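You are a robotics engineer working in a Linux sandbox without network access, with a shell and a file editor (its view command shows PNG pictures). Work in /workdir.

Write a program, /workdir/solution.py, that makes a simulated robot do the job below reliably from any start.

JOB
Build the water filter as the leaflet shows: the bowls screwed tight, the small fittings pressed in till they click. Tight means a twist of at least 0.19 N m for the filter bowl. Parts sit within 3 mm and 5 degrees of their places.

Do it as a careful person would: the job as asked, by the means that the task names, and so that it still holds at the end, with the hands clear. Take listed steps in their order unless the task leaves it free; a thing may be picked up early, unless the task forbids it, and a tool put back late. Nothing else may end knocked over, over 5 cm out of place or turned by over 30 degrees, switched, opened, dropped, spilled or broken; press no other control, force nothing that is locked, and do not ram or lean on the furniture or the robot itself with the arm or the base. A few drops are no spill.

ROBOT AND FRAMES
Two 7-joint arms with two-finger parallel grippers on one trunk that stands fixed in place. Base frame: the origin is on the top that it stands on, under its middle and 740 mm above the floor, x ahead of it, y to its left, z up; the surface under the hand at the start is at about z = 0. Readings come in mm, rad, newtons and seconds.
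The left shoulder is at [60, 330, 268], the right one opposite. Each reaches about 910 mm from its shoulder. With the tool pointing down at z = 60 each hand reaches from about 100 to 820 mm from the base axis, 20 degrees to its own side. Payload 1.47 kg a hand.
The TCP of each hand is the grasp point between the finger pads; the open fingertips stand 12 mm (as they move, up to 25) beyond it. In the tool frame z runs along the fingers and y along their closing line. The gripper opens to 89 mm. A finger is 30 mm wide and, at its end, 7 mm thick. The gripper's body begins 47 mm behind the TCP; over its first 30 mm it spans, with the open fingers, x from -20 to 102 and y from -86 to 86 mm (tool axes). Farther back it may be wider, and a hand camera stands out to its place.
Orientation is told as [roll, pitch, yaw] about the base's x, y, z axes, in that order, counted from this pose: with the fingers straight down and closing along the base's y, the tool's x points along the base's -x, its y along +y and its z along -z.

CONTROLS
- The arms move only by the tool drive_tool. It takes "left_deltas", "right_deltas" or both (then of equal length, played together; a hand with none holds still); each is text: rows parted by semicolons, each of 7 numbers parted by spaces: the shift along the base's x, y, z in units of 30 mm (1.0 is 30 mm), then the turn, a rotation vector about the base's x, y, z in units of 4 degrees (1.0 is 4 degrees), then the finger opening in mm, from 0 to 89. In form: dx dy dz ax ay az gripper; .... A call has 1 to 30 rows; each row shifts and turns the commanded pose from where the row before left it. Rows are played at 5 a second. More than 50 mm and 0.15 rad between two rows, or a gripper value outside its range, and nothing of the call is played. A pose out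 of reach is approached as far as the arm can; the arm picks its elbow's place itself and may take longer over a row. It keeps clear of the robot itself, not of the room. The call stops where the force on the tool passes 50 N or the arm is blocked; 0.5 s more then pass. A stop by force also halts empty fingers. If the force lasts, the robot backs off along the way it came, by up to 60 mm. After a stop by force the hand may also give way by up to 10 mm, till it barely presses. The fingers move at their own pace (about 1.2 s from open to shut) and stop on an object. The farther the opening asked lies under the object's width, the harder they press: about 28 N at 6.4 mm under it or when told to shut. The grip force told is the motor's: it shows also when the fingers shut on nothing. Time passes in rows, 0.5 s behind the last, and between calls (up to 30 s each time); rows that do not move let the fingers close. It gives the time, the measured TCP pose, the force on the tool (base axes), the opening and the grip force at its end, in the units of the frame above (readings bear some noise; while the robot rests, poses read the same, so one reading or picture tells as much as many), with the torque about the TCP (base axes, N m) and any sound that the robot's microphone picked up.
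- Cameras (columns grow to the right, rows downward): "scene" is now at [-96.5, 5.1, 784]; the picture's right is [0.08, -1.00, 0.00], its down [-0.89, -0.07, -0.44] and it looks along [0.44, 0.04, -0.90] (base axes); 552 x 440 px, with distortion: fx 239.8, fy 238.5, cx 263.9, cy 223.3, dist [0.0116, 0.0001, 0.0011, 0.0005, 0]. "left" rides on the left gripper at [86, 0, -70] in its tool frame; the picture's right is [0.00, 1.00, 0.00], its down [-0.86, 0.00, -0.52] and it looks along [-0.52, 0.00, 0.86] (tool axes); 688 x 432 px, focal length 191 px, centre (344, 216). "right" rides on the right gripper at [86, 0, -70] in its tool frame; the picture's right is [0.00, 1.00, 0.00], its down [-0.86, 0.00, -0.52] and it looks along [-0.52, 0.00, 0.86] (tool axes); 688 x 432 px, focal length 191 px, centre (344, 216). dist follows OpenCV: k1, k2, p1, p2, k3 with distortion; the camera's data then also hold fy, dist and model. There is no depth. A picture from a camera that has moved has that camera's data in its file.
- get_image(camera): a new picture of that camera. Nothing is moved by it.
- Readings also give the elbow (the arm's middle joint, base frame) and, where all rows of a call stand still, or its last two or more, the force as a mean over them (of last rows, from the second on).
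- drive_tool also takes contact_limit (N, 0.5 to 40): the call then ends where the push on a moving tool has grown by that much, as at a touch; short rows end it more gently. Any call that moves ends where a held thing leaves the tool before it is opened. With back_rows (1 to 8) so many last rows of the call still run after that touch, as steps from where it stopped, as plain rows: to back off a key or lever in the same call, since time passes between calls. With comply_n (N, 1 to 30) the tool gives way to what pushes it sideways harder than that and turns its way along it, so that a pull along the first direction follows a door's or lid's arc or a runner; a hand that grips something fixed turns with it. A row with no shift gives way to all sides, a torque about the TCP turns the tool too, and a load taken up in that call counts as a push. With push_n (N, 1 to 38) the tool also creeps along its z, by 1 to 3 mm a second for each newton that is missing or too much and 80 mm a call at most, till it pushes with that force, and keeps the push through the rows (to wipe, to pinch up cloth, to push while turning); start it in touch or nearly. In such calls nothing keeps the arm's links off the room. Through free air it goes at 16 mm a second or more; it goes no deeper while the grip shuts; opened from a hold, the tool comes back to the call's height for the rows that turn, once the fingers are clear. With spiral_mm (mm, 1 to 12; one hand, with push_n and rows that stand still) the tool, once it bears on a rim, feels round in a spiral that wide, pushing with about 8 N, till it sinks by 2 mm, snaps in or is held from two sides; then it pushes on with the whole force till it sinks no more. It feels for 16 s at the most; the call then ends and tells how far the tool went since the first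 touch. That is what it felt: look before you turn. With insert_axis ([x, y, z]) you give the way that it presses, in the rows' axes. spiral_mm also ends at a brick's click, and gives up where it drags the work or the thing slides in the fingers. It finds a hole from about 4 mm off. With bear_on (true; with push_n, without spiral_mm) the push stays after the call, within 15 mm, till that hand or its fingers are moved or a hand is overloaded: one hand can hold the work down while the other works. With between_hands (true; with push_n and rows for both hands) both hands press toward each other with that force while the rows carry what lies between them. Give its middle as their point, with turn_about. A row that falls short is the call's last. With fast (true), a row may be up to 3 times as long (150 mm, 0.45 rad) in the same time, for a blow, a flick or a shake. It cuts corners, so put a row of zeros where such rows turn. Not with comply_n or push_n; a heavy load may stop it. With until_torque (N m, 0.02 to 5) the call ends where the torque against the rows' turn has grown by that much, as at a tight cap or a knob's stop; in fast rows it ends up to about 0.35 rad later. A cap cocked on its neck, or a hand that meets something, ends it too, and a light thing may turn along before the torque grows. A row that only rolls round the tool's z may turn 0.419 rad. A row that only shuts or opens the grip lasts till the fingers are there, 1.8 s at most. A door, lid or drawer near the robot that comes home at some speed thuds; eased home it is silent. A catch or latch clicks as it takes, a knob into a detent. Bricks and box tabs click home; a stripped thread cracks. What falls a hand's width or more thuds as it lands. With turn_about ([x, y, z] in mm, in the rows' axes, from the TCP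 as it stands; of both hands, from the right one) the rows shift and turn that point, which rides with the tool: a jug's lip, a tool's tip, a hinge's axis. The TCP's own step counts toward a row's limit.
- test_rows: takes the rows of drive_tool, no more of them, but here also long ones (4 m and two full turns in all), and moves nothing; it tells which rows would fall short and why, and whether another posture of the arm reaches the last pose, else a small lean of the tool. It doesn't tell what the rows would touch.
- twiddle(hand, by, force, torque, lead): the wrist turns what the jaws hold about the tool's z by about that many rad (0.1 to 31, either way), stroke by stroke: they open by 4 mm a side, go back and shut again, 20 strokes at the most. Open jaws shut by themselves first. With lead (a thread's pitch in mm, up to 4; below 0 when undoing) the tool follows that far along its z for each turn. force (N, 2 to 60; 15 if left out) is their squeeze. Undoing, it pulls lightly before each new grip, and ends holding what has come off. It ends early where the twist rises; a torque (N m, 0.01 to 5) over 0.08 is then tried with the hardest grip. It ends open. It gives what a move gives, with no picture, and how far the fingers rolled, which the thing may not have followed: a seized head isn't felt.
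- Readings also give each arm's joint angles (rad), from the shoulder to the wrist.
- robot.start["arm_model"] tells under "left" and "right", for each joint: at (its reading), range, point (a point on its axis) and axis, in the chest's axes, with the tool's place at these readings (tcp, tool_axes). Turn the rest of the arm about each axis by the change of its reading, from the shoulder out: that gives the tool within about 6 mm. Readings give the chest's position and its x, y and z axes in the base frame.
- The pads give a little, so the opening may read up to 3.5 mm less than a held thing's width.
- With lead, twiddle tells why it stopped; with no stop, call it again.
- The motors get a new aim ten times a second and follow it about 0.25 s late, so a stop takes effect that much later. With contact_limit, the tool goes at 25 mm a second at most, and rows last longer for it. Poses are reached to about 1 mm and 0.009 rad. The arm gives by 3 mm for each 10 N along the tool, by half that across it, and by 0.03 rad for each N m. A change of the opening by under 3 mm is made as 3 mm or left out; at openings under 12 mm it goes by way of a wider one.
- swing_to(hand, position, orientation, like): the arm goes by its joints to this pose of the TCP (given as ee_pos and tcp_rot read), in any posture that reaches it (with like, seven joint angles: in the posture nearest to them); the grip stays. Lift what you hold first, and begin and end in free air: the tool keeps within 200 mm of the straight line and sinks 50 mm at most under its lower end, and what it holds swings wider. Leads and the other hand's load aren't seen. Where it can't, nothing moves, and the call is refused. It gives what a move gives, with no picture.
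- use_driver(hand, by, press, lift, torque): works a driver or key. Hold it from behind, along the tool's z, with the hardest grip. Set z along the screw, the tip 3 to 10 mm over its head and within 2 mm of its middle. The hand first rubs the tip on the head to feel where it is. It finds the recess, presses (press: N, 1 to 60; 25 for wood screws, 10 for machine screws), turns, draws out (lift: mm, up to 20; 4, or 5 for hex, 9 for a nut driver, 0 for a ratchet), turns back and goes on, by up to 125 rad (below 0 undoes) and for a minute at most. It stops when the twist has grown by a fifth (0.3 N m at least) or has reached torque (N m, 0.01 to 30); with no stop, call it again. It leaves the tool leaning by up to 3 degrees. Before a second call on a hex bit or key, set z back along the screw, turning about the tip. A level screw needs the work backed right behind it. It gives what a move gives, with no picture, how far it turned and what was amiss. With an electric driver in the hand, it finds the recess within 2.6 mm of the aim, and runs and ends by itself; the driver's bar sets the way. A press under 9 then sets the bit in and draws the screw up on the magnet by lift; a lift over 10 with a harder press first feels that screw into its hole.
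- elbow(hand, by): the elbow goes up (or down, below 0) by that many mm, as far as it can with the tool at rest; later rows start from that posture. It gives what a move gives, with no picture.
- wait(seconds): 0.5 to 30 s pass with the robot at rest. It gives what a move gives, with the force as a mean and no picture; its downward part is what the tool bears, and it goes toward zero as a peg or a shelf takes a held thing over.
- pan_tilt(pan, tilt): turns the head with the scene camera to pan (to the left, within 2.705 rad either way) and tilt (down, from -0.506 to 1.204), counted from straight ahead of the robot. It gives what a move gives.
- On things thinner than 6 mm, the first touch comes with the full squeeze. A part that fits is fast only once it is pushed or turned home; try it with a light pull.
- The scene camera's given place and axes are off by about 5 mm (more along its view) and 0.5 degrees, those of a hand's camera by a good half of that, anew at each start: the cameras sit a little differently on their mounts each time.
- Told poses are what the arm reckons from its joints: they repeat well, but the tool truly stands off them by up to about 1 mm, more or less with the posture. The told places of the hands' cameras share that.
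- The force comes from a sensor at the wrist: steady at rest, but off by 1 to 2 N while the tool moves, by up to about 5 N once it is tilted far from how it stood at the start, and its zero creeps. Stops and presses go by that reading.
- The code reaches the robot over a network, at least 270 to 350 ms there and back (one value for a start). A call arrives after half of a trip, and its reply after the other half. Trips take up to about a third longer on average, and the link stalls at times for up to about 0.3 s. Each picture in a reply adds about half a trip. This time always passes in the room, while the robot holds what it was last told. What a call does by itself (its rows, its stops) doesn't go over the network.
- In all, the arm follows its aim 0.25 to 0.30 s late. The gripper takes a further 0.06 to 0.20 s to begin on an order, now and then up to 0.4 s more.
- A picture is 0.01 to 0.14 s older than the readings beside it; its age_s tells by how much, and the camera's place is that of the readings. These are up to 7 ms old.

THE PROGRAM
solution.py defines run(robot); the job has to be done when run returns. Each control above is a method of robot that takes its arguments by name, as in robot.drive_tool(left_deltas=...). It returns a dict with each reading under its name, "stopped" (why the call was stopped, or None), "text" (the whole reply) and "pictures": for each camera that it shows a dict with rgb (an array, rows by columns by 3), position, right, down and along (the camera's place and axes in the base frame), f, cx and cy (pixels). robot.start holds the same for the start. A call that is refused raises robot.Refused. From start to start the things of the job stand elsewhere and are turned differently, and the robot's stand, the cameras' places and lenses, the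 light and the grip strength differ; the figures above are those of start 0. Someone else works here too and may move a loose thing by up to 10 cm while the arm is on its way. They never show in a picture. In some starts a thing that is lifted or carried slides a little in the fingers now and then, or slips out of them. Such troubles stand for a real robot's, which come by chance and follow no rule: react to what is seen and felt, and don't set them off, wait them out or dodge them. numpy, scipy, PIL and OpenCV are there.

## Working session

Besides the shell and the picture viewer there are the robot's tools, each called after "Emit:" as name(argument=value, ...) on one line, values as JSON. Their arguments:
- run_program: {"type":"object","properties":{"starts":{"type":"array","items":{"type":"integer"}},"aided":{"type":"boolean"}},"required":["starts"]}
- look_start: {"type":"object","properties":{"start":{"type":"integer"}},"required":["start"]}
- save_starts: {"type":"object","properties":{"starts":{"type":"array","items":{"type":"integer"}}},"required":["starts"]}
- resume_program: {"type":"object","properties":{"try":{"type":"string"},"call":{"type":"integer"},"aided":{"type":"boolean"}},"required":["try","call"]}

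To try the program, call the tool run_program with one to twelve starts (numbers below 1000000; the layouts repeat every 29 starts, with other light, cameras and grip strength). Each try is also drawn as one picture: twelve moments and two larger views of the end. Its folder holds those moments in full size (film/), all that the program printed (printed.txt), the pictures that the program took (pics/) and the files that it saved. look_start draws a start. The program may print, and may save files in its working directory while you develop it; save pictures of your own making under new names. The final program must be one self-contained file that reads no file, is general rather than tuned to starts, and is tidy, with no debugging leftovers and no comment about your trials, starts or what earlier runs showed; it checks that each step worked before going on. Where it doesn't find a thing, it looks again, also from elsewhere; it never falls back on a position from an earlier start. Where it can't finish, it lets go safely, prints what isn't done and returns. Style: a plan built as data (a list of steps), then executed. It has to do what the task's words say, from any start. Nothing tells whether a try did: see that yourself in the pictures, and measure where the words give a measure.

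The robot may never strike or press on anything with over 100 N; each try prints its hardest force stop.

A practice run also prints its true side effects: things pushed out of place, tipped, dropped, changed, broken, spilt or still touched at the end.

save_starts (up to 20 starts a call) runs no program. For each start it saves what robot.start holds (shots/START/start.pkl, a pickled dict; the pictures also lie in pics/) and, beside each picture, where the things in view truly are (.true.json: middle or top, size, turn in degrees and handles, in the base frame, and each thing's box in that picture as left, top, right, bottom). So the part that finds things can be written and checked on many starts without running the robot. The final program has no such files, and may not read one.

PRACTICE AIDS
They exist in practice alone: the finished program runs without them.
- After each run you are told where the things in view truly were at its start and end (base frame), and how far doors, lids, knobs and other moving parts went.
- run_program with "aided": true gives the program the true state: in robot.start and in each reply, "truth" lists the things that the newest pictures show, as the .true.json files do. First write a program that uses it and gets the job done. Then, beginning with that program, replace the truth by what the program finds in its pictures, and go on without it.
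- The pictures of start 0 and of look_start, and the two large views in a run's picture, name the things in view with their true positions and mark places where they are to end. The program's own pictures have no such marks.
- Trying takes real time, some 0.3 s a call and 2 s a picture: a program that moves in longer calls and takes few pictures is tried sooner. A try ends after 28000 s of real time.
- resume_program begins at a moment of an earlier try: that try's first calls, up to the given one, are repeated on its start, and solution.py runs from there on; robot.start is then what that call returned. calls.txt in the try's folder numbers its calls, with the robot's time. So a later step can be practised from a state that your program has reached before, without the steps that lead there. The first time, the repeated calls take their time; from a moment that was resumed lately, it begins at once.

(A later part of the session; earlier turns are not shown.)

```bash
cd /workdir && cat src/e_motion.py src/f_bench.py
```

```text
# ---------------------------------------------------------------------------------------------------- moving

class Body:
    """The robot: passes orders on and keeps the newest readings."""

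    def __init__(self, robot):
        self.robot, self.readings = robot, dict(robot.start)
        self.hands = [Hand(self, name, arm) for name, arm in arms_of(robot.start).items()]
        self.active = None
        self.frame = MAST + joined(hand.arm.column for hand in self.hands)

    def call(self, control, **arguments):
        try:
            reply = getattr(self.robot, control)(**arguments)
        except self.robot.Refused as refusal:
            raise Trouble(f"{control} was refused: {refusal}") from None
        self.readings.update(reply)
        return reply

    def other(self, hand):
        return self.hands[hand is self.hands[0]]


class Hand:
    """One arm with its gripper and its camera."""

    def __init__(self, body, name, arm):
        self.body, self.name, self.arm = body, name, arm
        self.side = np.sign(arm.foot[1])
        self.opening, self.mount = OPEN, None

    def _reading(self, key):
        return np.asarray(self.body.readings[f"{self.name}_{key}"], float)

    tool = property(lambda self: pose(self._reading("ee_pos"), tool_turn(*self._reading("tcp_rot"))))
    joints = property(lambda self: self._reading("joint angles"))
    gap = property(lambda self: float(self._reading("finger_gap")))
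    force = property(lambda self: self._reading("ft_force"))
    moment = property(lambda self: self._reading("moment"))

    def surroundings(self):
        """The rest of the robot."""
        other = self.body.other(self)
        return self.body.frame + other.arm.solids(other.joints)

    def look(self):
        """A view from the hand at rest."""
        self.body.call("wait", seconds=0.5)
        picture = self.body.call("get_image", camera=self.name)["pictures"][self.name]
        robot = (fingers(self.gap) + PALM[:2]).at(self.tool) + self.arm.solids(self.joints)[:8] + self.surroundings()
        return View(picture, self.tool @ (CAMERA_MOUNT if self.mount is None else self.mount), robot)

    def calibrate(self, views):
        """Finds how the camera sits from its views of the open fingers, and corrects these views."""
        self.mount = mount_from([View(view.picture, CAMERA_MOUNT, finger_links(OPEN)) for view in views])
        for view in views:
            view.frame = view.frame @ inverse(CAMERA_MOUNT) @ self.mount

    def drive(self, path, **options):
        """Plays poses as rows, counted from the tool's present pose; gives the last reply with the text of all."""
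        path, text = np.concatenate([[self.tool], path]), ""
        shifts, turns = np.diff(path[:, :3, 3], axis=0), rotvec(path[1:, :3, :3] @ np.swapaxes(path[:-1, :3, :3], 1, 2))
        rows = [" ".join(f"{value:.4f}" for value in (*shift / 30, *turn / (4 * DEG), self.opening)) for shift, turn in zip(shifts, turns)]
        for first in range(0, len(rows), 30):
            reply = self.body.call("drive_tool", **{f"{self.name}_deltas": ";".join(rows[first:first + 30])}, **options)
            text += reply["text"]
            if reply["stopped"] or "out of reach" in reply["text"]:
                break
        return {**reply, "text": text}

    def travel(self, *poses, step=25.0):
        """Goes through free air by straight legs."""
        reply = self.drive(through([self.tool, *poses], step=step))
        if reply["stopped"] or np.linalg.norm((self.tool - poses[-1])[:3, 3]) > 12:
            raise Trouble(f"the {self.name} hand did not arrive: {reply['stopped']}")

    def creep(self, target, limit=4.0, step=2.0):
        """Goes slowly towards the target till the push has grown by the limit."""
        return self.drive(line_of_poses(self.tool, target, step), contact_limit=limit)

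    def grip(self, opening):
        self.opening = float(np.clip(opening, 0, OPEN))
        self.drive([self.tool])

    def swing(self, goal, obstacles):
        """Takes the empty hand to a posture by its joints, round the obstacles."""
        corners = self.route(goal, obstacles)
        if corners is None:
            raise Trouble(f"no free way for the {self.name} arm")
        for start, end in zip(corners, corners[1:]):
            count = int(np.ceil(max(np.abs(end - start)[:6].max() / 0.9, 0.1)))
            for joints in np.linspace(start, end, count + 1)[1:]:
                target = self.arm.tools(joints[None])[0]
                angles = Rotation.from_matrix(target[:3, :3] @ TOOL_DOWN).as_euler("xyz")
                reply = self.body.call("swing_to", hand=self.name, position=target[:3, 3].tolist(),
                                       orientation=angles.tolist(), like=joints.tolist())
                if reply["stopped"]:
                    raise Trouble(f"the swing was stopped: {reply['stopped']}")

    def park(self, obstacles):
        if np.abs(self.joints - PARKED)[:6].max() > 0.25:
            self.swing(np.r_[PARKED[:6], self.joints[6]], obstacles + self.surroundings())

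    def route(self, goal, obstacles):
        """Postures from the present one to the goal between which the joints can turn evenly, or None."""
        ends = np.array([self.joints, goal])
        needed = min(22.0, self.arm.clearance(ends, obstacles, True).min() - 3)
        scatter = np.random.default_rng(0).normal(size=(150, 7)) * np.linspace(0.15, 0.8, 150)[:, None] * (1, 1, 1, 1, 1, 1, 0.5)
        stops = ends.mean(0) + scatter
        stops = stops[(self.arm.room(stops) > 0.15) & (self.arm.clearance(stops, obstacles, True) > 30)]
        for corners in [ends] + [np.array([ends[0], stop, goal]) for stop in stops]:
            legs = [np.linspace(a, b, int(np.abs(b - a).max() / 0.06) + 2) for a, b in zip(corners, corners[1:])]
            if all(self.arm.clearance(leg, obstacles, True).min() >= needed for leg in legs):
                return corners
        return None

    def go_to(self, targets, obstacles):
        """Swings to the handiest of some poses."""
        choices = self.arm.postures(targets)[0]
        if len(choices):
            choices = choices[self.arm.clearance(choices, obstacles, True) > 20]
        effort = self.arm.strain(choices) + 0.15 * np.abs(choices - self.joints).sum(1)
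        for goal in choices[np.argsort(effort)[:6]]:
            if self.route(goal, obstacles) is not None:
                return self.swing(goal, obstacles)
        raise Trouble(f"the {self.name} hand cannot get there")
# ---------------------------------------------------------------------------------------------------- what is known

ON_THE_TABLE = firmness((30, 30, 2), (0.003, 0.003, 0.2))
HOLDER_FLOOR = 9.5


@dataclass(eq=False)
class Part:
    """A part, its pose if that is known, and its pose in the base's frame once it is mounted."""
    name: str
    kind: Kind
    pose: np.ndarray = None
    seat: np.ndarray = None


class Bench:
    """Where the board, the base, the leaflet and the parts are, as last seen."""

    def __init__(self, parts):
        self.parts = parts
        self.board = self.base = self.leaflet = None

    def loose(self):
        return [part for part in self.parts if part.seat is None]

    def put_base(self, base):
        self.base = base
        for part in self.parts:
            if part.seat is not None:
                part.pose = base @ part.seat

    def solids(self, without=None):
        """All that is known, as it looks, but for the thing at the given pose."""
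        fixed = [(TABLE, np.eye(4)), (BOARD_SHAPE, self.board), (BASE_SHAPE, self.base), (LEAFLET_SHAPE, self.leaflet)]
        things = fixed + [(part.kind.shape, part.pose) for part in self.parts]
        return joined(shape.at(place) for shape, place in things if place is not None and place is not without)

    def obstacles(self, without=None, margin=1.0, flat=True):
        """All that must not be touched, loose things enlarged by a margin; flat takes in the table and the board."""
        things = [(HOLDER_POSTS.grown(margin), self.board), (WALL, self.board), (BASE_BULK, self.base),
                  (LEAFLET_BULK.grown(1 + 9 * margin), self.leaflet)] + [(TABLE, np.eye(4)), (BOARD_BULK, self.board)] * flat
        things += [(part.kind.shape.grown(margin * (3 if part.seat is None else 1)), part.pose) for part in self.parts if part is not without]
        return joined(shape.at(place) for shape, place in things if place is not None)

    def floor(self, places):
        """The height of the flat top under places (..., 2)."""
        height = np.zeros(places.shape[:-1])
        for frame, half, top in ((self.board, (130, 330), 8), (self.base, (48, 165), 40)):
            if frame is not None:
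                height[(np.abs((places - frame[:2, 3]) @ frame[:2, :2]) < half).all(-1)] = top
        return height

    def floors(self):
        """The flat tops under the cells of the evidence, and NaN away from the work."""
        cells = np.stack(np.meshgrid(*map(np.arange, Evidence.COUNT[:2]), indexing="ij"), -1)
        places = Evidence.CORNER[:2] + cells * Evidence.CELL[:2]
        if self.board is None:
            return self.floor(places)
        near = (np.abs((places - self.board[:2, 3]) @ self.board[:2, :2]) < (360, 560)).all(-1)
        return np.where(near, self.floor(places), np.nan)

    def holders(self, kind):
        """The poses in which a part of this kind would stand in the board's holders."""
        turns = [UPRIGHT] if kind.round else yawed(UPRIGHT, 24)
        flat = shifted(self.board, -self.board[2, 3] * Z)
        return [flat @ pose((*place, HOLDER_FLOOR), turn) for place in HOLDERS for turn in turns if kind.fits_holder]

    def in_holder(self, frame):
        return frame[2, 2] > 0.95 and HOLDER_POSTS.at(self.board).distance(frame[:3, 3] + 7 * Z) < -3

    def rested(self, kind, frame):
        """The pose near this one in which the part would be at rest, or None where it must lean on something else."""
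        if self.in_holder(frame):
            return shifted(frame, (HOLDER_FLOOR - frame[2, 3]) * Z)
        centre, tilt = apply(frame, [kind.centre])[0], np.zeros(3)
        skin = apply(frame, kind.skin) - centre
        skin = skin[skin[:, 2] < skin[:, 2].min() + 22]
        for step in np.array([2.7, 0.9, 0.3, 0.1]) * DEG:
            tilts = tilt + step * np.array(list(product(range(-2, 3), range(-2, 3), [0])))
            points = skin @ np.swapaxes(rot(tilts), 1, 2)
            heights = (self.floor(points[..., :2] + centre[:2]) - points[..., 2]).max(1)
            best = (heights + 1.5 * np.linalg.norm(tilts, axis=1)).argmin()
            tilt, drop = tilts[best], centre[2] - heights[best]
        return shifted(turned(frame, tilt, centre), -drop * Z) if abs(drop) < 5 and np.abs(tilt).max() < 7.9 * DEG else None

    def find_fixtures(self, evidence):
        """Finds the base, the board and the leaflet; those that are not seen stay as they were known."""
        views, mounted = evidence.views, joined(part.kind.shape.at(part.seat) for part in self.parts if part.seat is not None)
        marks = BASE_MARKS[mounted.distance(BASE_MARKS.frames[:, :3, 3]) > 5] + mounted[mounted.colours < CHROME]
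        guesses = evidence.guesses(pattern_of(marks), yawed(UPRIGHT, 144), np.full(144, 8), 0 * self.floors(), count=2)
        self.put_base(self._best(BASE_SHAPE, self.base, guesses, views, 0.5))
        if self.base is None:
            return
        beige = cv2.morphologyEx((evidence.grid(BEIGE, [2])[..., 2] > 110).astype(np.uint8), cv2.MORPH_OPEN, np.ones((5, 5)))
        patches = [Evidence.CORNER[:2] + line[:, 0, ::-1] * Evidence.CELL[:2] for line in cv2.findContours(beige, cv2.RETR_EXTERNAL, 2)[0]]
        patches = [patch for patch in patches if np.linalg.norm(patch - self.base[:2, 3], axis=1).min() < 180]
        if patches:
            middle, _, angle = cv2.minAreaRect(np.concatenate(patches).astype(np.float32))
            turn = min(yawed(rot(angle * DEG * Z), 4), key=lambda turn: angle_between(turn[:, 0], self.base[:3, 0]))
            self.board = self._best(BOARD_SHAPE, self.board, [pose((*middle, 0), turn)], views, 0.4)
        evidence.explain(BASE_FEATURES.at(self.base) + mounted[mounted.colours != GLASS].at(self.base))
        guesses = evidence.guesses(LEAFLET_PATTERN, yawed(UPRIGHT, 61, 1.2), np.zeros(61), self.floors(), count=3)
        self.leaflet = self._best(LEAFLET_SHAPE, self.leaflet, guesses, views, 0.3)
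        if self.leaflet is not None:
            evidence.explain(LEAFLET_SHAPE.at(self.leaflet))

    def _best(self, shape, known, guesses, views, needed):
        fits = [fit(shape, guess, views, self.solids(known), ON_THE_TABLE, (10, 5, 3, 2), np.zeros(3))
                for guess in [known] * (known is not None) + guesses]
        best = max(fits, key=lambda one: one.match, default=None)
        return best.pose if best and best.match > needed else known

    def find_parts(self, evidence):
        """Finds the loose parts: first those that are still where they were, then the others."""
        for part in self.loose():
            if part.pose is not None:
                self._accept(part, self.refit(part, part.pose, evidence.views), evidence, part.kind.sure - 0.1)
        for part in self.loose():
            if part.pose is None:
                kind, fits = part.kind, []
                lifts = [-kind.lowest(turn) for turn in kind.rests]
                for guess in evidence.guesses(kind.pattern, kind.rests, lifts, self.floors(), self.holders(kind), 14):
                    if len(fits) < 6 or max(one.match for one in fits) < kind.sure:
                        fits.append(self.refit(part, guess, evidence.views))
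                self._accept(part, max(fits, key=lambda one: one.match, default=None), evidence, 0.45)

    def _accept(self, part, found, evidence, needed):
        shape = part.kind.shape
        part.pose = self.settle(part, found, evidence.views) if found and found.match > needed else None
        if part.pose is not None:
            evidence.explain(shape[shape.colours != GLASS].at(part.pose))

    def refit(self, part, guess, views, firm=firmness((15, 15, 5), (0.15, 0.15, 0.4)), reaches=(6, 4, 2)):
        """Fits a part near the guess."""
        views = best_views(views, apply(guess, [part.kind.middle])[0])
        return fit(part.kind.shape, guess, views, self.solids(part.pose), firm, reaches, part.kind.middle)

    def settle(self, part, found, views):
        """The pose of a fit, put at rest where the views agree with that."""
        rest = self.rested(part.kind, found.pose)
        if rest is None:
            return found.pose
        tilts = 0.1 if self.in_holder(rest) else 0.002
        again = self.refit(part, rest, views, firmness((5, 5, 0.05), (tilts, tilts, 0.2)), (4, 2))
        return again.pose if again.match > found.match - 0.25 else found.pose
```

```bash
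cd /workdir && cat src/g_plan.py
```

```text
# ---------------------------------------------------------------------------------------------------- planning a move

MOST_LEAN = 66 * DEG
Grasps = namedtuple("Grasps", "frames widths costs groups")
# A place where a part can rest: its like poses there, what each (hand, grasp, pose) costs, and what going there costs.
Station = namedtuple("Station", "poses costs toll")
Move = namedtuple("Move", "hand start goal grasp width posture hover across leave")


@cache
def grasps_of(kind):
    """Tool poses in the part's frame that hold it; those of one group differ only by a shift."""
    found = []
    leans = np.array([0, 15, 30, 38, 45, 52, 60, 75, 90, 105, 120, 135, 150, 165]) * DEG
    leans = np.r_[leans, np.pi] if kind.round else np.r_[leans, np.pi, -leans[1:]]
    for group, (hold, lean, flip) in enumerate(product(kind.holds, leans, (1, -1))):
        line, tip = np.linspace(hold.start, hold.end, 24), fingertip(hold.width)
        length, axis = np.linalg.norm(line[-1] - line[0]), unit(line[-1] - line[0])
        beside = cross(hold.closing, axis)
        way = np.sin(lean) * beside - np.cos(lean) * axis
        turn = np.column_stack([cross(flip * hold.closing, way), flip * hold.closing, way])
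        # A grasp is placed by how far the pads' foremost corners reach across the line and along it.
        ahead, onward = beside * np.sign(np.sin(lean) + 1e-6), axis * np.sign(way @ axis - 1e-6)
        corners = np.array([(-15, 0, tip), (15, 0, tip)]) @ turn.T
        acrosses = np.r_[hold.depth - 1.6, hold.depth - 4, 15] if abs(np.sin(lean)) < 0.1 else hold.depth - np.array([1.6, 3.2, 5, 7, 9.3, 12, -3, -7])
        alongs = np.arange(-length / 2, length / 2 + 22, max(2.5, length / 10))
        reaches = np.array(list(product(acrosses, alongs))) - ((corners @ ahead).max(), (corners @ onward).max())
        frames = pose(line.mean(0) + reaches @ (ahead, onward), turn)
        x, _, z = np.moveaxis(apply(inverse(frames), line), 2, 0)
        inset = np.minimum(np.minimum(15 - np.abs(x), tip - z), z - tip + 31)
        deepest = inset.max(1)
        covered = (inset > np.minimum(deepest - 1, 0.5)[:, None]).mean(1) * length
        lever = np.linalg.norm(frames[:, :3, 3] + (tip - 14) * way - kind.middle, axis=1)
        costs = 0.9 * (1 - np.minimum(covered / min(length, 28), 1)) + 0.03 * (15 - deepest) + 3 * np.exp(-deepest / 2.5) + lever / 150
        good = np.flatnonzero((covered >= hold.needed) & (deepest > -2))
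        hand = (PALM + finger_links(hold.width)).grown(3) + pads(hold.width + 3)
        good, kept = good[hand.clearance(inverse(frames[good]), kind.body, 1.0) > 0], []
        for k in good[np.argsort(costs[good])]:
            if not (reaches[kept] < reaches[k] + 0.1).all(1).any():
                kept.append(k)
        found += [(frames[k], hold.width, costs[k] + hold.toll, group) for k in kept]
    return Grasps(*map(np.array, zip(*found)))


def sweep(start, end, centre, spin, behind):
    """Tool poses from start to end at the start's height, while lean and heading change evenly; spin adds full turns.

    The point that far behind the TCP goes on an arc round the centre.
    """
    leans = [least_turn(-Z, frame[:3, 2]) for frame in (start, end)]
    first, last = (rot(-lean) @ frame[:3, :3] for lean, frame in zip(leans, (start, end)))
    heading, share = rotvec(last @ first.T)[2] + 2 * np.pi * spin, np.linspace(0, 1, 241)[:, None]
    turns = rot(leans[0] + share * (leans[1] - leans[0])) @ rot(share * heading * Z) @ first
    near, far = (np.log(complex(*(frame[:2, 3] - behind * frame[:2, 2] - centre[:2]))) for frame in (start, end))
    arc = np.exp(near + share * (far - near))
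    places = np.hstack([centre[:2] + np.hstack([arc.real, arc.imag]) + behind * turns[:, :2, 2], start[2, 3] + 0 * share])
    pace = np.maximum(np.linalg.norm(np.diff(places, axis=0), axis=1) / 25, (abs(heading) + np.linalg.norm(leans[1] - leans[0])) / 240 / 0.115)
    marks = np.linspace(0, pace.sum(), int(pace.sum()) + 2)[1:]
    return pose(places, turns)[np.minimum(np.searchsorted(np.cumsum(pace), marks) + 1, 240)]


def at_height(frame, height):
    return shifted(frame, (height - frame[2, 3]) * Z)


def clear_above(tool, obstacles):
    """The lowest pose straight above the tool's from which the open hand can swing."""
    above = shifted(np.tile(tool, (14, 1, 1)), np.arange(60, 270, 15)[:, None] * Z)
    gaps = (obstacles.distance(apply(above, HAND_BALLS[:, :3]), 80.0) - HAND_BALLS[:, 3]).min(1)
    return above[np.minimum(gaps, 26).argmax()]


class Planner:
    """Finds the grasps, postures and ways by which the hands can take one part elsewhere."""

    def __init__(self, body, bench, part, whim=0.0, margin=1.0):
        self.body, self.bench, self.part, self.play = body, bench, part, 4 + 3 * margin
        self.grasps, self.near = grasps_of(part.kind), bench.obstacles(part, margin) + body.frame
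        self.obstacles = [self.near + other.arm.solids(PARKED) for other in body.hands[::-1]]
        self.whims = np.random.default_rng(int(100 * whim)).uniform(0, whim, (2, self.grasps.groups.max() + 1))[:, self.grasps.groups, None]
        self.start = self.station(part.kind.alike(part.pose), 0.0)

    def station(self, poses, toll):
        """Rates the grasps at like poses by their lean, their nearness to other things and the arm's reach."""
        tools = poses[None] @ self.grasps.frames[:, None]
        leans, wrists = np.arccos(np.clip(-tools[..., 2, 2], -1, 1)), tools[..., :3, 3] - 270 * tools[..., :3, 2]
        costs = np.array([hand.arm.awkwardness(wrists) for hand in self.body.hands])
        gaps, wanted = np.zeros(leans.shape), (leans < MOST_LEAN) & np.isfinite(costs).any(0)
        for width in np.unique(self.grasps.widths):
            some = wanted & (self.grasps.widths == width)[:, None]
            gaps[some] = self.near.clearance(tools[some], hand_body(width, width + self.play), 8.0)
        free = gaps > 0.9
        costs[:, ~free] = np.inf
        for own, obstacles in zip(costs, self.obstacles):
            room = obstacles.distance(wrists[free] + 30 * tools[free][:, :3, 2], 130.0) - 50
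            own[free] += np.where(room > 8, np.exp(-np.maximum(room, 0) / 25), np.inf)
        return Station(poses, costs + 0.3 * leans + 0.2 * leans ** 2 + 1.2 * np.exp(-np.maximum(gaps, 0) / 2.5) + self.grasps.costs[:, None] / 2 + self.whims, toll)

    def spots(self):
        """Places on a flat top with room round them, the best first."""
        kind, places = self.part.kind, np.array(list(product(np.arange(140, 470, 15.0), np.arange(-500, 501, 15.0))))
        radius = np.linalg.norm(kind.skin - kind.middle, axis=1).max() + 12
        floors = self.bench.floor(places[:, None] + radius * yawed(UPRIGHT, 12)[:, :2, 0])
        spots = np.column_stack([places, floors[:, 0]])[(np.ptp(floors, axis=1) == 0) & (floors[:, 0] < 20)]
        gaps = (self.bench.obstacles(self.part, flat=False) + self.body.frame).distance(spots + 20 * Z, radius + 65)
        worth = gaps - 0.05 * np.linalg.norm(spots - self.part.pose[:3, 3], axis=1) - 0.2 * np.abs(spots[:, 0] - 340) - 0.05 * np.abs(spots[:, 1])
        worth[gaps < radius + 8] = -np.inf
        while np.isfinite(worth).any():
            best = spots[worth.argmax()]
            yield best
            worth[np.linalg.norm(spots - best, axis=1) < 130] = -np.inf

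    def stands(self):
        """Stations in which the part stands upright, on a flat top or in a free holder."""
        kind = self.part.kind
        if not kind.fits_holder:
            return [self.station(kind.alike(kind.resting(UPRIGHT, spot))[:24], 1.0) for spot in islice(self.spots(), 4)]
        others = joined(part.kind.shape.at(part.pose) for part in self.bench.parts if part is not self.part and part.pose is not None)
        return [self.station(kind.alike(one), 1.4) for one in self.bench.holders(kind) if others.distance(one[:3, 3] + 20 * Z) > 25]

    def beds(self, slant=0.0):
        """Stations in which the part lies on a flat top, or is let fall flat from a slant."""
        kind = self.part.kind
        turns = (ROLLED if kind.round else FLAT)[::2] @ rot(slant * X)
        return [self.station(kind.resting(turn, spot)[None], 1.4 + 2 * slant) for spot in islice(self.spots(), 3) for turn in turns]

    def towards(self, seat):
        """The first move on the best way to the seat, or None; further stations are tried while the way is poor."""
        stations = [self.start, self.station(self.part.kind.alike(seat)[:24], 1.0)]
        for more, most in ((list, 3.3), (self.stands, 6.0), (self.beds, np.inf)):
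            stations += more()
            if move := self._first_move(stations, [1], most):
                return move
        return None

    def aside(self):
        """A move that sets the part down at least a hand's width away, or None."""
        far = [one for one in self.stands() + self.beds() + self.beds(30 * DEG) if np.linalg.norm((one.poses[0] - self.part.pose)[:3, 3]) > 110]
        return self._first_move([self.start] + far, range(1, len(far) + 1), np.inf) if far else None

    def _first_move(self, stations, ends, most):
        """Works out the cheapest chain of moves from the first station to one of the ends, learning from those that fail."""
        moves = {}
        for _ in range(60):
            least = np.array([station.costs.min(2).ravel() for station in stations], np.float32)
            steps = np.array([(row + least).min(1) for row in least]) + [station.toll for station in stations]
            totals, before = dijkstra(steps, indices=0, return_predecessors=True)
            end = min(ends, key=totals.__getitem__)
            if totals[end] >= most:
                return None
            while (leg := (before[end], end)) in moves and leg[0]:
                end = leg[0]
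            if leg in moves:
                self.total = totals[ends[0]]
                return moves[leg]
            if move := self._try(stations[leg[0]], stations[leg[1]]):
                moves[leg] = move
        return None

    def _try(self, source, target):
        """Works out the cheapest move between two stations; where that fails, it is made dearer."""
        totals = source.costs.min(2) + target.costs.min(2) + 0.2 * np.array([[hand is not self.body.active] for hand in self.body.hands])
        side, number = np.unravel_index(totals.argmin(), totals.shape)
        hand, grasp, group = self.body.hands[side], self.grasps.frames[number], self.grasps.groups == self.grasps.groups[number]
        alike = np.einsum("aij,bij->ab", source.poses[:, :3, :3], target.poses[:, :3, :3])
        totals = source.costs[side, number, :, None] + target.costs[side, number] - 0.05 * alike
        ends = list(zip((source, target), np.unravel_index(totals.argmin(), totals.shape)))
        for station, k in ends:
            joints = hand.arm.postures([station.poses[k] @ grasp])[0]
            if not len(joints) or hand.arm.clearance(joints, self.obstacles[side]).max() < 8:
                station.costs[side, group, k] = np.inf
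                return None
        move = self._worked_out(hand, self.obstacles[side], *(station.poses[k] for station, k in ends), grasp, self.grasps.widths[number])
        for station, k in ends * (move is None):
            station.costs[side, group, k] += 0.3
        return move

    def _worked_out(self, hand, obstacles, start, goal, grasp, width):
        """The move with its heights and the arm's first posture, or None where there is no free way."""
        arm, kind, pick, place = hand.arm, self.part.kind, start @ grasp, goal @ grasp
        hover, leave = clear_above(pick, obstacles + kind.shape.at(start)), clear_above(place, obstacles + kind.shape.at(goal))
        legs = np.concatenate([line_of_poses(hover, pick, 12), line_of_poses(leave, place, 12)])
        if obstacles.clearance(legs, hand_body(width, width + self.play), 1.0).min() < 0.8:
            self.why = "vertical"
            return None
        starts = arm.postures([hover])[0]
        heading = rotvec(sweep(pick, place, arm.foot, 0, 0)[0, :3, :3] @ pick[:3, :3].T)[2]
        self.why = "carry"
        for spin, behind in product((0, -np.sign(heading)), (0, 270)):
            level = sweep(pick, place, arm.foot, spin, behind)
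            for lift in max(place[2, 3] - pick[2, 3] + 15, 0) + np.arange(30, 200, 15):
                across = shifted(np.concatenate([[pick], level]), lift * Z)
                if (obstacles.clearance(across @ inverse(grasp), kind.body, 17.0).min() > 16
                        and obstacles.clearance(across, hand_body(width, width), 11.0).min() > 10):
                    break
            else:
                continue
            path = np.concatenate([through([hover, pick, across[0]], step=40), across[1:], through([across[-1], place, leave], step=40)])
            passed, fine = arm.follow(starts, path)
            self.why = "follow"
            if fine.any():
                passed = passed[fine]
                self.why = "armgap"
                gaps = arm.clearance(passed.reshape(-1, 7), obstacles).reshape(len(passed), -1).min(1)
                effort = arm.strain(passed).max(1) + 2 * np.exp(-gaps / 15) + 0.03 * np.abs(starts[fine] - hand.joints).sum(1)
                best = np.where(gaps > 8, effort, np.inf).argmin()
                if gaps[best] > 8:
                    self.why = "ok"
                    return Move(hand, start, goal, grasp, width, starts[fine][best], hover, across, leave)
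        return None
```

```bash
cd /workdir && cat src/h_work.py; cat dev/harness.py; cat dev/build.sh
```

```text
# ---------------------------------------------------------------------------------------------------- the work

# Hand positions (x, y to the hand's own side, heading in degrees) for each round of looking over the table.
VIEWPOINTS = (((250, 390, -90), (235, 130, 0), (345, 130, 180), (345, 380, 180)),
              ((330, 470, -45), (340, 250, 60), (260, 20, -90), (400, 200, -120)),
              ((200, 560, -90), (420, 480, 90), (330, 60, 90), (240, 200, 180)))
UNSEEN = block((-300, 900), (-900, 900), (-50, 180)) + block((520, 900), (-900, 900), (0, 290)) + block((650, 900), (-900, 900), (0, 900))
SQUEEZE = 8.0


class Fitter:
    """Looks, picks parts up and mounts them."""

    def __init__(self, robot, parts):
        self.body, self.bench = Body(robot), Bench(parts)

    def take_turn(self, hand, obstacles):
        """Gets the other arm out of this hand's way."""
        self.body.other(hand).park(obstacles)
        self.body.active = hand
        if hand.opening < OPEN:
            hand.grip(OPEN)

    def survey(self):
        """Looks over the table, from further places too, till everything is found."""
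        bench, views = self.bench, []
        for viewpoints in VIEWPOINTS:
            for hand in sorted(self.body.hands, key=lambda hand: hand is not self.body.active):
                views = views[-11:] + self._tour(hand, viewpoints)
            evidence = Evidence(views)
            bench.find_fixtures(evidence)
            if bench.board is not None:
                bench.find_parts(evidence)
            if bench.leaflet is not None and all(part.pose is not None for part in bench.parts):
                return
        if bench.board is None:
            raise Trouble("the base and its board were not found")

    def _tour(self, hand, viewpoints):
        known, views = UNSEEN if self.bench.board is None else self.bench.obstacles(), []
        self.take_turn(hand, known)
        if hand.arm.clearance(hand.joints[None], UNSEEN, True) < 10:
            hand.park(known)
        for x, y, heading in viewpoints:
            with suppress(Trouble):
                hand.go_to([pose((x, hand.side * y, 250), tool_turn(yaw=hand.side * heading * DEG))], UNSEEN + known + hand.surroundings())
                views.append(hand.look())
        if views and hand.mount is None:
            hand.calibrate(views)
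        return views

    def recheck(self, hand, part, start):
        """Looks at a part from near by; gives its start pose as it is seen now."""
        bench, before, view = self.bench, part.pose, hand.look()
        found = bench.refit(part, before, [view], firmness((8, 8, 0.7), (0.04, 0.04, 0.2)), (12, 6, 3, 2))
        note("recheck", part=part, found=found, before=before, view=view)
        if found.match < part.kind.sure - 0.3:
            part.pose = None
            raise Trouble(f"the {part.name} is not where it was")
        part.pose = bench.settle(part, found, [view])
        change = part.pose @ inverse(before)
        if np.linalg.norm(apply(change @ before, part.kind.skin) - apply(before, part.kind.skin), axis=1).max() > 14:
            raise Trouble(f"the {part.name} has moved")
        return change @ start

    def roomiest(self, part, tool, width):
        """The widest opening with which the hand is free at a pose and above it."""
        obstacles, poses = self.bench.obstacles(part, 0.0), line_of_poses(shifted(tool, 30 * Z), tool, 10)
        for play, needed in ((16, 3.0), (12, 2.0), (9, 0.8), (7, 0.0), (4, -0.5)):
            aside = self.bench.obstacles(part, 0.0, False).clearance(poses, hand_body(width, width + play), 4.0).min()
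            if aside > needed and obstacles.clearance(poses, hand_body(width, width + play), 1.0).min() > -1.5:
                return width + play
        raise Trouble(f"no room for the fingers at the {part.name}")

    def pick_up(self, part, move):
        """Takes the part by the move's grasp and draws it a little way up; gives its pose in the tool frame."""
        hand, bench = move.hand, self.bench
        self.take_turn(hand, bench.obstacles())
        hand.swing(move.posture, bench.obstacles() + hand.surroundings())
        start = self.recheck(hand, part, move.start)
        hand.opening = min(self.roomiest(part, start @ move.grasp, move.width), OPEN)
        rise = min(max(apply(start, part.kind.skin)[:, 2].max() - (start @ move.grasp)[2, 3] + 35, 30), (move.hover - start @ move.grasp)[2, 3])
        hand.travel(shifted(start @ move.grasp, rise * Z), step=8)
        start = self.recheck(hand, part, start)
        pick = start @ move.grasp
        hand.travel(shifted(pick, rise * Z))
        if hand.creep(pick, 5.0, 3.5)["stopped"]:
            if hand.tool[2, 3] > pick[2, 3] + 3:
                raise Trouble(f"the fingers met something above the {part.name}")
            hand.travel(shifted(hand.tool, 1.5 * Z))
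        held = inverse(hand.tool) @ start
        hand.grip(move.width - SQUEEZE)
        note("grip", part=part, hand=hand, move=move, pick=pick)
        if abs(hand.gap - move.width) > 4.5:
            raise Trouble(f"the {part.name} is not well in the fingers")
        out = start[:3, 2] if bench.in_holder(start) else Z
        if hand.creep(shifted(hand.tool, 16 * out), 12.0, 4.0)["stopped"]:
            raise Trouble(f"the {part.name} does not come up")
        return shifted(inverse(move.grasp), (held - inverse(move.grasp))[:3, 3] * (1, 0, 1))

    def in_hand(self, hand, part, held, view):
        """The part's pose in the tool frame as the view shows it; it may have slid or turned between the pads."""
        tool, kind = hand.tool, part.kind
        part.pose = tool @ held
        fits = []
        for slack, reaches in ((1, (8, 4, 2)), (4, (20, 12, 6, 3, 2))):
            firm = firmness((2.5 * slack, 0.7, 1.2 * slack), (0.004, 0.03 * slack, 0.004), tool[:3, :3])
            fits.append(fit(kind.shape, part.pose, [view], self.bench.solids(part.pose), firm, reaches, inverse(held)[:3, 3]))
            if fits[-1].match > kind.sure:
                break
        best = max(fits, key=lambda one: one.match)
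        note("in_hand", part=part, fits=fits, held=held, tool=tool, view=view)
        if best.match < kind.sure - 0.35:
            raise Trouble(f"the {part.name} is not seen between the fingers")
        part.pose = best.pose
        return inverse(tool) @ best.pose

    def sight(self, goal, view):
        """The goal as the view shows it, by the features of the base or the board round it."""
        bench = self.bench
        shape, known = (BOARD_SHAPE, bench.board) if bench.in_holder(goal) else (BASE_SHAPE, bench.base)
        found = fit(shape, known, [view], bench.solids(known), firmness((3, 3, 0.7), (0.002, 0.002, 0.004)), (8, 4, 2),
                    (inverse(known) @ goal)[:3, 3])
        note("sight", found=found, known=known, goal=goal, view=view, shape=shape)
        if found.match < 0.35 and found.seen > 60:
            raise Trouble("the base or the board is not where it was")
        return found.pose @ inverse(known) @ goal

    def line_up(self, part, move, held, entry):
        """Brings the held part over its goal by sight; gives the tool's pose with the part home."""
        hand, place = move.hand, None
        for _ in range(4):
            view = hand.look()
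            held = self.in_hand(hand, part, held, view)
            before, place = place, (self.sight(move.goal, view) if entry else move.goal) @ inverse(held)
            self.roomiest(part, place, move.width)
            over = shifted(place, (entry + 9) * Z)
            hand.travel(at_height(over, max(hand.tool[2, 3], over[2, 3])), over, step=15)
            if before is not None and np.linalg.norm((place - before)[:3, 3]) < 2.5:
                return place, held
        raise Trouble(f"the {part.name} does not keep still in the fingers")

    def insert(self, part, hand, place, fit_):
        """Lowers the part into its place, feeling for the hole if it meets the rim, and presses it in if it clicks."""
        def height():
            return hand.tool[2, 3] - place[2, 3]

        hand.travel(shifted(place, min(fit_.entry + 9, fit_.rim + 6) * Z), step=8)
        text = hand.creep(shifted(place, -4 * Z))["text"]
        note("down", hand=hand, place=place, text=text)
        if fit_.rim and height() > max(fit_.rim - 5, 3):
            text += hand.drive([hand.tool], push_n=9, spiral_mm=4, insert_axis=[0, 0, -1])["text"]
            note("spiral", hand=hand, place=place, text=text)
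        if fit_.clicks and height() < fit_.rim - 3:
            text += hand.creep(shifted(place, -18 * Z), 26.0, 1.5)["text"]
            note("press", hand=hand, place=place, text=text)
        return height() < 3 and (not fit_.clicks or "snap" in text)

    def let_go(self, part, hand, width, leave):
        hand.grip(self.roomiest(part, hand.tool, width))
        hand.creep(shifted(hand.tool, 20 * Z), 8.0, 5.0)
        hand.travel(at_height(hand.tool, leave[2, 3]))

    def carry_out(self, part, move, fit_):
        """Does a move; says whether the part went home at its goal."""
        hand = move.hand
        held = self.pick_up(part, move)
        hand.travel(*move.across)
        place, held = self.line_up(part, move, held, fit_.entry)
        home = self.insert(part, hand, place, fit_)
        part.pose = hand.tool @ held
        self.let_go(part, hand, move.width, move.leave)
        return home

    def screw_tight(self, part):
        """Turns a bowl down its thread, stroke by stroke, till it is tight."""
        hand, width = self.over_the_top(part), BOWL.holds[0].width
        turn, firm = 0.0, False
        while turn < 9 * np.pi:
            hand.grip(width + 13)
            hand.drive(self.stroke(hand, part, 0.28))
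            self.body.call("wait", seconds=0.5)
            idle, twist, height = hand.force, hand.moment[2], hand.tool[2, 3]
            hand.grip(width - SQUEEZE)
            if abs(hand.gap - width) > 4.5:
                raise Trouble("the bowl is not between the fingers")
            hand.drive([shifted(hand.tool, 0.3 * (hand.force - idle) * (1, 1, 0))])
            first = hand.joints[6]
            if not firm:
                firm = hand.drive(self.stroke(hand, part, -0.14), until_torque=0.08)["stopped"] is not None
            tight = False
            while firm and not tight and len(rows := self.stroke(hand, part, -0.012)[:60]) > 10:
                tight = hand.drive(rows[:30], until_torque=max(0.4 - abs(hand.moment[2] - twist), 0.05))["stopped"] is not None
                note("fine", hand=hand, tight=tight)
            turn += abs(hand.joints[6] - first)
            note("stroke", hand=hand, turn=turn, firm=firm)
            if tight:
                break
        hand.grip(width + 13)
        hand.travel(shifted(hand.tool, 80 * Z))
        return tight

    def stroke(self, hand, part, step):
        """The poses by which the hand can roll about the vertical in such steps; going clockwise it follows the thread."""
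        angles = np.arange(1, min(6.2 / abs(step), 60))[:, None] * step
        poses = pose(hand.tool[:3, 3] + np.minimum(angles, 0) * THREAD_LEAD / (2 * np.pi) * Z, rot(angles * Z) @ hand.tool[:3, :3])
        passed = hand.arm.follow(hand.joints[None], poses)[0][0]
        obstacles = self.bench.obstacles(part) + hand.surroundings()
        free = (hand.arm.room(passed) > min(0.15, hand.arm.room(hand.joints) - 0.002)) & (hand.arm.clearance(passed, obstacles) > 8)
        free &= obstacles.clearance(poses[:len(passed)], hand_body(56.0, 69.0), 2.0) > 1
        return poses[:np.argmin(np.r_[free, False])]

    def over_the_top(self, part):
        """Sets the open fingers of the handier hand round the top of a bowl, and gives that hand."""
        bench, grasp = self.bench, pose((0, 0, 79 + fingertip(56.0)), TOOL_DOWN)
        hand = min(self.body.hands, key=lambda hand: hand.arm.awkwardness(part.pose[:3, 3] + 360 * Z) + 0.15 * (hand is not self.body.active))
        self.take_turn(hand, bench.obstacles())
        hand.go_to(shifted(BOWL.alike(part.pose)[::3] @ grasp, 80 * Z), bench.obstacles() + hand.surroundings())
        view = hand.look()
        found = bench.refit(part, part.pose, [view], firmness((3, 3, 3), (0.03, 0.03, 0.01)), (8, 4, 2))
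        note("top", part=part, found=found, before=part.pose, view=view)
        top = pose(apply(found.pose, [grasp[:3, 3]])[0], axes_along(-Z, hand.tool[:3, 0]))
        hand.opening = 72.0
        hand.travel(shifted(top, 35 * Z), step=8)
        if hand.creep(top, 5.0, 4.0)["stopped"]:
            raise Trouble("the fingers met something above the bowl")
        return hand


# How a part goes home: how far above its place it must come in, how far above it the rim is, and whether it clicks.
Fitting = namedtuple("Fitting", "entry rim clicks")
ON_A_TOP, IN_A_HOLDER = Fitting(0, 0, False), Fitting(14.5, 14.5, False)
ON_A_PEG, ON_A_THREAD = Fitting(16, 16, False), Fitting(78, 4, False)
IN_A_SOCKET, ON_A_SHAFT = Fitting(14.4, 14.4, True), Fitting(12, 12, True)
THREAD_LEAD, THREAD_LENGTH = 2.8, 8.0

Step = namedtuple("Step", "name kind place fitting")
PLAN = [
    [Step("black cartridge", CARTRIDGES[BLACK], (*SEATS[BLACK], 44), ON_A_PEG),
     Step("white cartridge", CARTRIDGES[WHITE], (*SEATS[WHITE], 44), ON_A_PEG),
     Step("orange cartridge", CARTRIDGES[ORANGE], (*SEATS[ORANGE], 44), ON_A_PEG)],
    [Step("middle bowl", BOWL, (*SEATS[BLACK], 40), ON_A_THREAD)],
    [Step("left bowl", BOWL, (*SEATS[WHITE], 40), ON_A_THREAD)],
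    [Step("right bowl", BOWL, (*SEATS[ORANGE], 40), ON_A_THREAD)],
    [Step("flush stopper", STOPPER, (*RED_SOCKET, 34), IN_A_SOCKET)],
    [Step("inlet elbow", ELBOW, (*BLUE_SOCKET, 34), IN_A_SOCKET)],
    [Step("flow knob", KNOB, (*KNOB_SHAFT, 38), ON_A_SHAFT)],
    [Step("spout", SPOUT, (*SPOUT_SOCKET, 34), IN_A_SOCKET)]]
SEARCH_ORDER = (BOWL, CARTRIDGES[ORANGE], KNOB, STOPPER, ELBOW, CARTRIDGES[BLACK], CARTRIDGES[WHITE], SPOUT)


def is_done(bench, step):
    return any(part.kind is step.kind and part.seat is not None and np.allclose(part.seat[:2, 3], step.place[:2]) for part in bench.parts)


def advance(fitter, todo, whim):
    """Makes one move for one of the steps; gives the step if that has finished it."""
    bench = fitter.bench
    if bench.board is None or any(part.pose is None for part in bench.parts):
        fitter.survey()
    choices = [(step, part, bench.base @ pose(step.place)) for step in todo for part in bench.loose() if part.kind is step.kind and part.pose is not None]
    choices.sort(key=lambda choice: (todo.index(choice[0]), np.linalg.norm((choice[1].pose - choice[2])[:3, 3])))
    for margin, (step, part, seat) in product((1.0, 0.0), choices):
        planner = Planner(fitter.body, bench, part, whim, margin)
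        if move := planner.towards(seat) or (None if margin else planner.aside()):
            break
    else:
        raise Trouble("no way was found")
    final = np.linalg.norm((move.goal - seat)[:2, 3]) < 1
    note("move", part=part, move=move, final=final)
    home = fitter.carry_out(part, move, step.fitting if final else IN_A_HOLDER if bench.in_holder(move.goal) else ON_A_TOP)
    if not final:
        return None
    if not home or (step.kind is BOWL and not fitter.screw_tight(part)):
        raise Trouble(f"the {step.name} did not go home")
    part.seat = pose(step.place - THREAD_LENGTH * (step.kind is BOWL) * Z)
    bench.put_base(bench.base)
    return step


def run(robot):
    steps = sorted((step for stage in PLAN for step in stage), key=lambda step: SEARCH_ORDER.index(step.kind))
    fitter = Fitter(robot, [Part("bowl" if step.kind is BOWL else step.name, step.kind) for step in steps])
    note("begin", fitter=fitter)
    for stage in PLAN:
        while todo := [step for step in stage if not is_done(fitter.bench, step)]:
            note("state", fitter=fitter)
            advance(fitter, todo, 0.0)
    note("end", fitter=fitter)
import sys,os,json,pickle,time,traceback,re,shutil
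sys.path.insert(0,'/workdir/dev')
import sol
from sol import *
np.set_printoptions(precision=1,suppress=True,linewidth=220)
class Spy:
    def __init__(s,r,start): s.r=r; s.start=start; s.Refused=r.Refused; s.n=0; s.truth=[]; s.pic=None; s.log=open('log.txt','w')
    def __getattr__(s,name):
        def f(**k):
            s.n+=1
            try: x=getattr(s.r,name)(**k)
            except s.Refused as e: s.log.write(f'{s.n} {name} REFUSED {e}\n'); raise
            if x.get('truth'): s.truth=x['truth']
            if name=='get_image': s.pic=(s.n,k['camera']); x['pictures'][k['camera']]['n']=s.n
            h=k.get('hand') or ('left' if 'left_deltas' in k else 'right' if 'right_deltas' in k else None)
            opt={a:b for a,b in k.items() if a not in('left_deltas','right_deltas','position','orientation','like','hand')}
            line=f'{s.n} t{x.get("time",0):.0f} {name} {h or ""} {opt or ""}'
            if h:
                if name=='drive_tool': rows=k[h+'_deltas'].split(';'); line+=f' rows{len(rows)} g{rows[0].split()[-1][:4]}'
                line+=f' p{np.array(x[h+"_ee_pos"])} r{np.array(x[h+"_tcp_rot"])/DEG} F{np.array(x[h+"_ft_force"])} M{x[h+"_moment"]} gap{x[h+"_finger_gap"]}/{x[h+"_gripper_force"]}'
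                if name=='swing_to': line+=' dq%.2f'%np.abs(np.array(x[h+'_joint angles'])-k['like']).max()
            line+=' '+' || '.join(l for l in x['text'].split('\n') if l and not re.match(r'(time|left_|right_|chest|head pan|truth|(left|right) joints allow|picture|camera)',l))[:420]*(name!='get_image')
            s.log.write(line+'\n'); s.log.flush(); return x
        return f
def err(spy,part,P):
    key=part.name.split()[-1] if 'cartr' not in part.name else part.name
    ts=[t for t in spy.truth if key in t['name']]
    if not ts: return ''
    c=apply(P,[part.kind.middle+(1.85*Z if part.kind is KNOB else 0)])[0]; t=min(ts,key=lambda t:np.linalg.norm(t['centre']-c))
    tilt=angle_between(P[:3,2],Z)/DEG
    return f'err{c-t["centre"]} tilt{tilt:.0f}/{t["tilt"]}'
def delta(a,b,at=None):
    at=np.zeros(3) if at is None else at
    return f'{apply(a,[at])[0]-apply(b,[at])[0]}{rotvec(a[:3,:3]@b[:3,:3].T)/DEG}'
def state(f):
    b=f.bench
    return dict(base=b.base,board=b.board,leaflet=b.leaflet,parts=[{k:v for k,v in vars(p).items() if k!='kind'} for p in b.parts],hands=[(h.mount,h.opening) for h in f.body.hands],
                active=f.body.active and f.body.active.name,readings={k:v for k,v in f.body.readings.items() if k not in('pictures','truth')})
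def restore(f,st):
    b=f.bench; b.base,b.board,b.leaflet=st['base'],st['board'],st['leaflet']
    for p,d in zip(b.parts,st['parts']): vars(p).update(d)
    for h,(m,o) in zip(f.body.hands,st['hands']): h.mount,h.opening=m,o; f.body.active=h if h.name==st['active'] else f.body.active
def run(robot):
    st=None; start=robot.start; shutil.copy('/workdir/dev/sol.py','sol_copy.py')
    if 'arm_model' not in start or start['time']>1:
        cfg=json.load(open('/workdir/dev/resume.json')); st=pickle.load(open(f'/workdir/runs/{cfg["try"]}/state_{cfg["call"]}.pkl','rb')); start=st['readings']
    spy=Spy(robot,start); F=[]; notes=open('notes.pkl','wb')
    if st: spy.n=cfg['call']
    def say(*a): print(f'[{spy.n}]',*a,flush=True); spy.log.write('#### '+' '.join(map(str,a))+'\n')
    def note(what,**k):
        p=k.get('part'); h=k.get('hand'); v=k.get('view')
        if v is not None:
            pickle.dump(dict(what=what,n=v.picture['n'],cam=spy.pic[1],frame=v.frame,robot=v.robot._fields(),f=v.f,state=state(F[0]),part=p and F[0].bench.parts.index(p),truth=spy.truth,
                        **{a:(tuple(b) if a=='found' else [tuple(x) for x in b] if a=='fits' else b) for a,b in k.items() if a in('found','fits','before','held','tool','known','goal')}),notes); notes.flush()
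        if what=='begin':
            F.append(k['fitter'])
            if st: restore(F[0],st)
        elif what=='state': pickle.dump(state(F[0]),open(f'state_{spy.n}.pkl','wb'))
        elif what=='move':
            m=k['move']; A,B=m.start@m.grasp,m.goal@m.grasp
            say('MOVE',p.name,m.hand.name,'%.0f>%.0f@%.0f'%(np.arccos(-A[2,2].clip(-1,1))/DEG,np.arccos(-B[2,2].clip(-1,1))/DEG,np.arctan2(-B[1,2],-B[0,2])/DEG),'cam','up' if A[2,0]>0 else 'low','w',m.width,m.start[:3,3].round(),'->',m.goal[:3,3].round(),'final' if k['final'] else 'via','t%.0f cpu%.0f'%(F[0].body.readings['time'],time.process_time()))
        elif what in('recheck','top'): f=k['found']; say(' ',what,'%.2f/%d'%(f.match,f.seen),delta(f.pose,k['before'],p.kind.middle),err(spy,p,f.pose))
        elif what=='in_hand':
            f=max(k['fits'],key=lambda f:f.match); say('  in_hand',*['%.2f/%d'%(f.match,f.seen) for f in k['fits']],delta(inverse(k['tool'])@f.pose,k['held'],p.kind.middle),err(spy,p,f.pose))
        elif what=='sight': f=k['found']; say('  sight %.2f/%d'%(f.match,f.seen),delta(f.pose@inverse(k['known'])@k['goal'],k['goal']))
        elif what=='grip': say('  grip gap',h.gap,'off',(h.tool-k['pick'])[:3,3],'F',h.force)
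        elif what in('down','spiral','press'): say(' ',what,(h.tool-k['place'])[:3,3],'F',h.force,'gap',h.gap,re.findall(r'heard: .*',k['text']))
        elif what=='fine': pass
        elif what=='stroke': say('  stroke %.1f'%k['turn'],k['firm'],h.tool[:3,3],'F',h.force,'M',h.moment[2])
        elif what=='end': say('END t%.0f cpu%.0f'%(F[0].body.readings['time'],time.process_time()))
        else: say(what,{a:b for a,b in k.items() if isinstance(b,(str,int,float,tuple))})
    sol.note=note
    try: sol.run(spy)
    except Exception: say(traceback.format_exc()[-900:])
#!/bin/bash
cd /workdir; cat src/[a-z]_*.py > dev/sol.py
```

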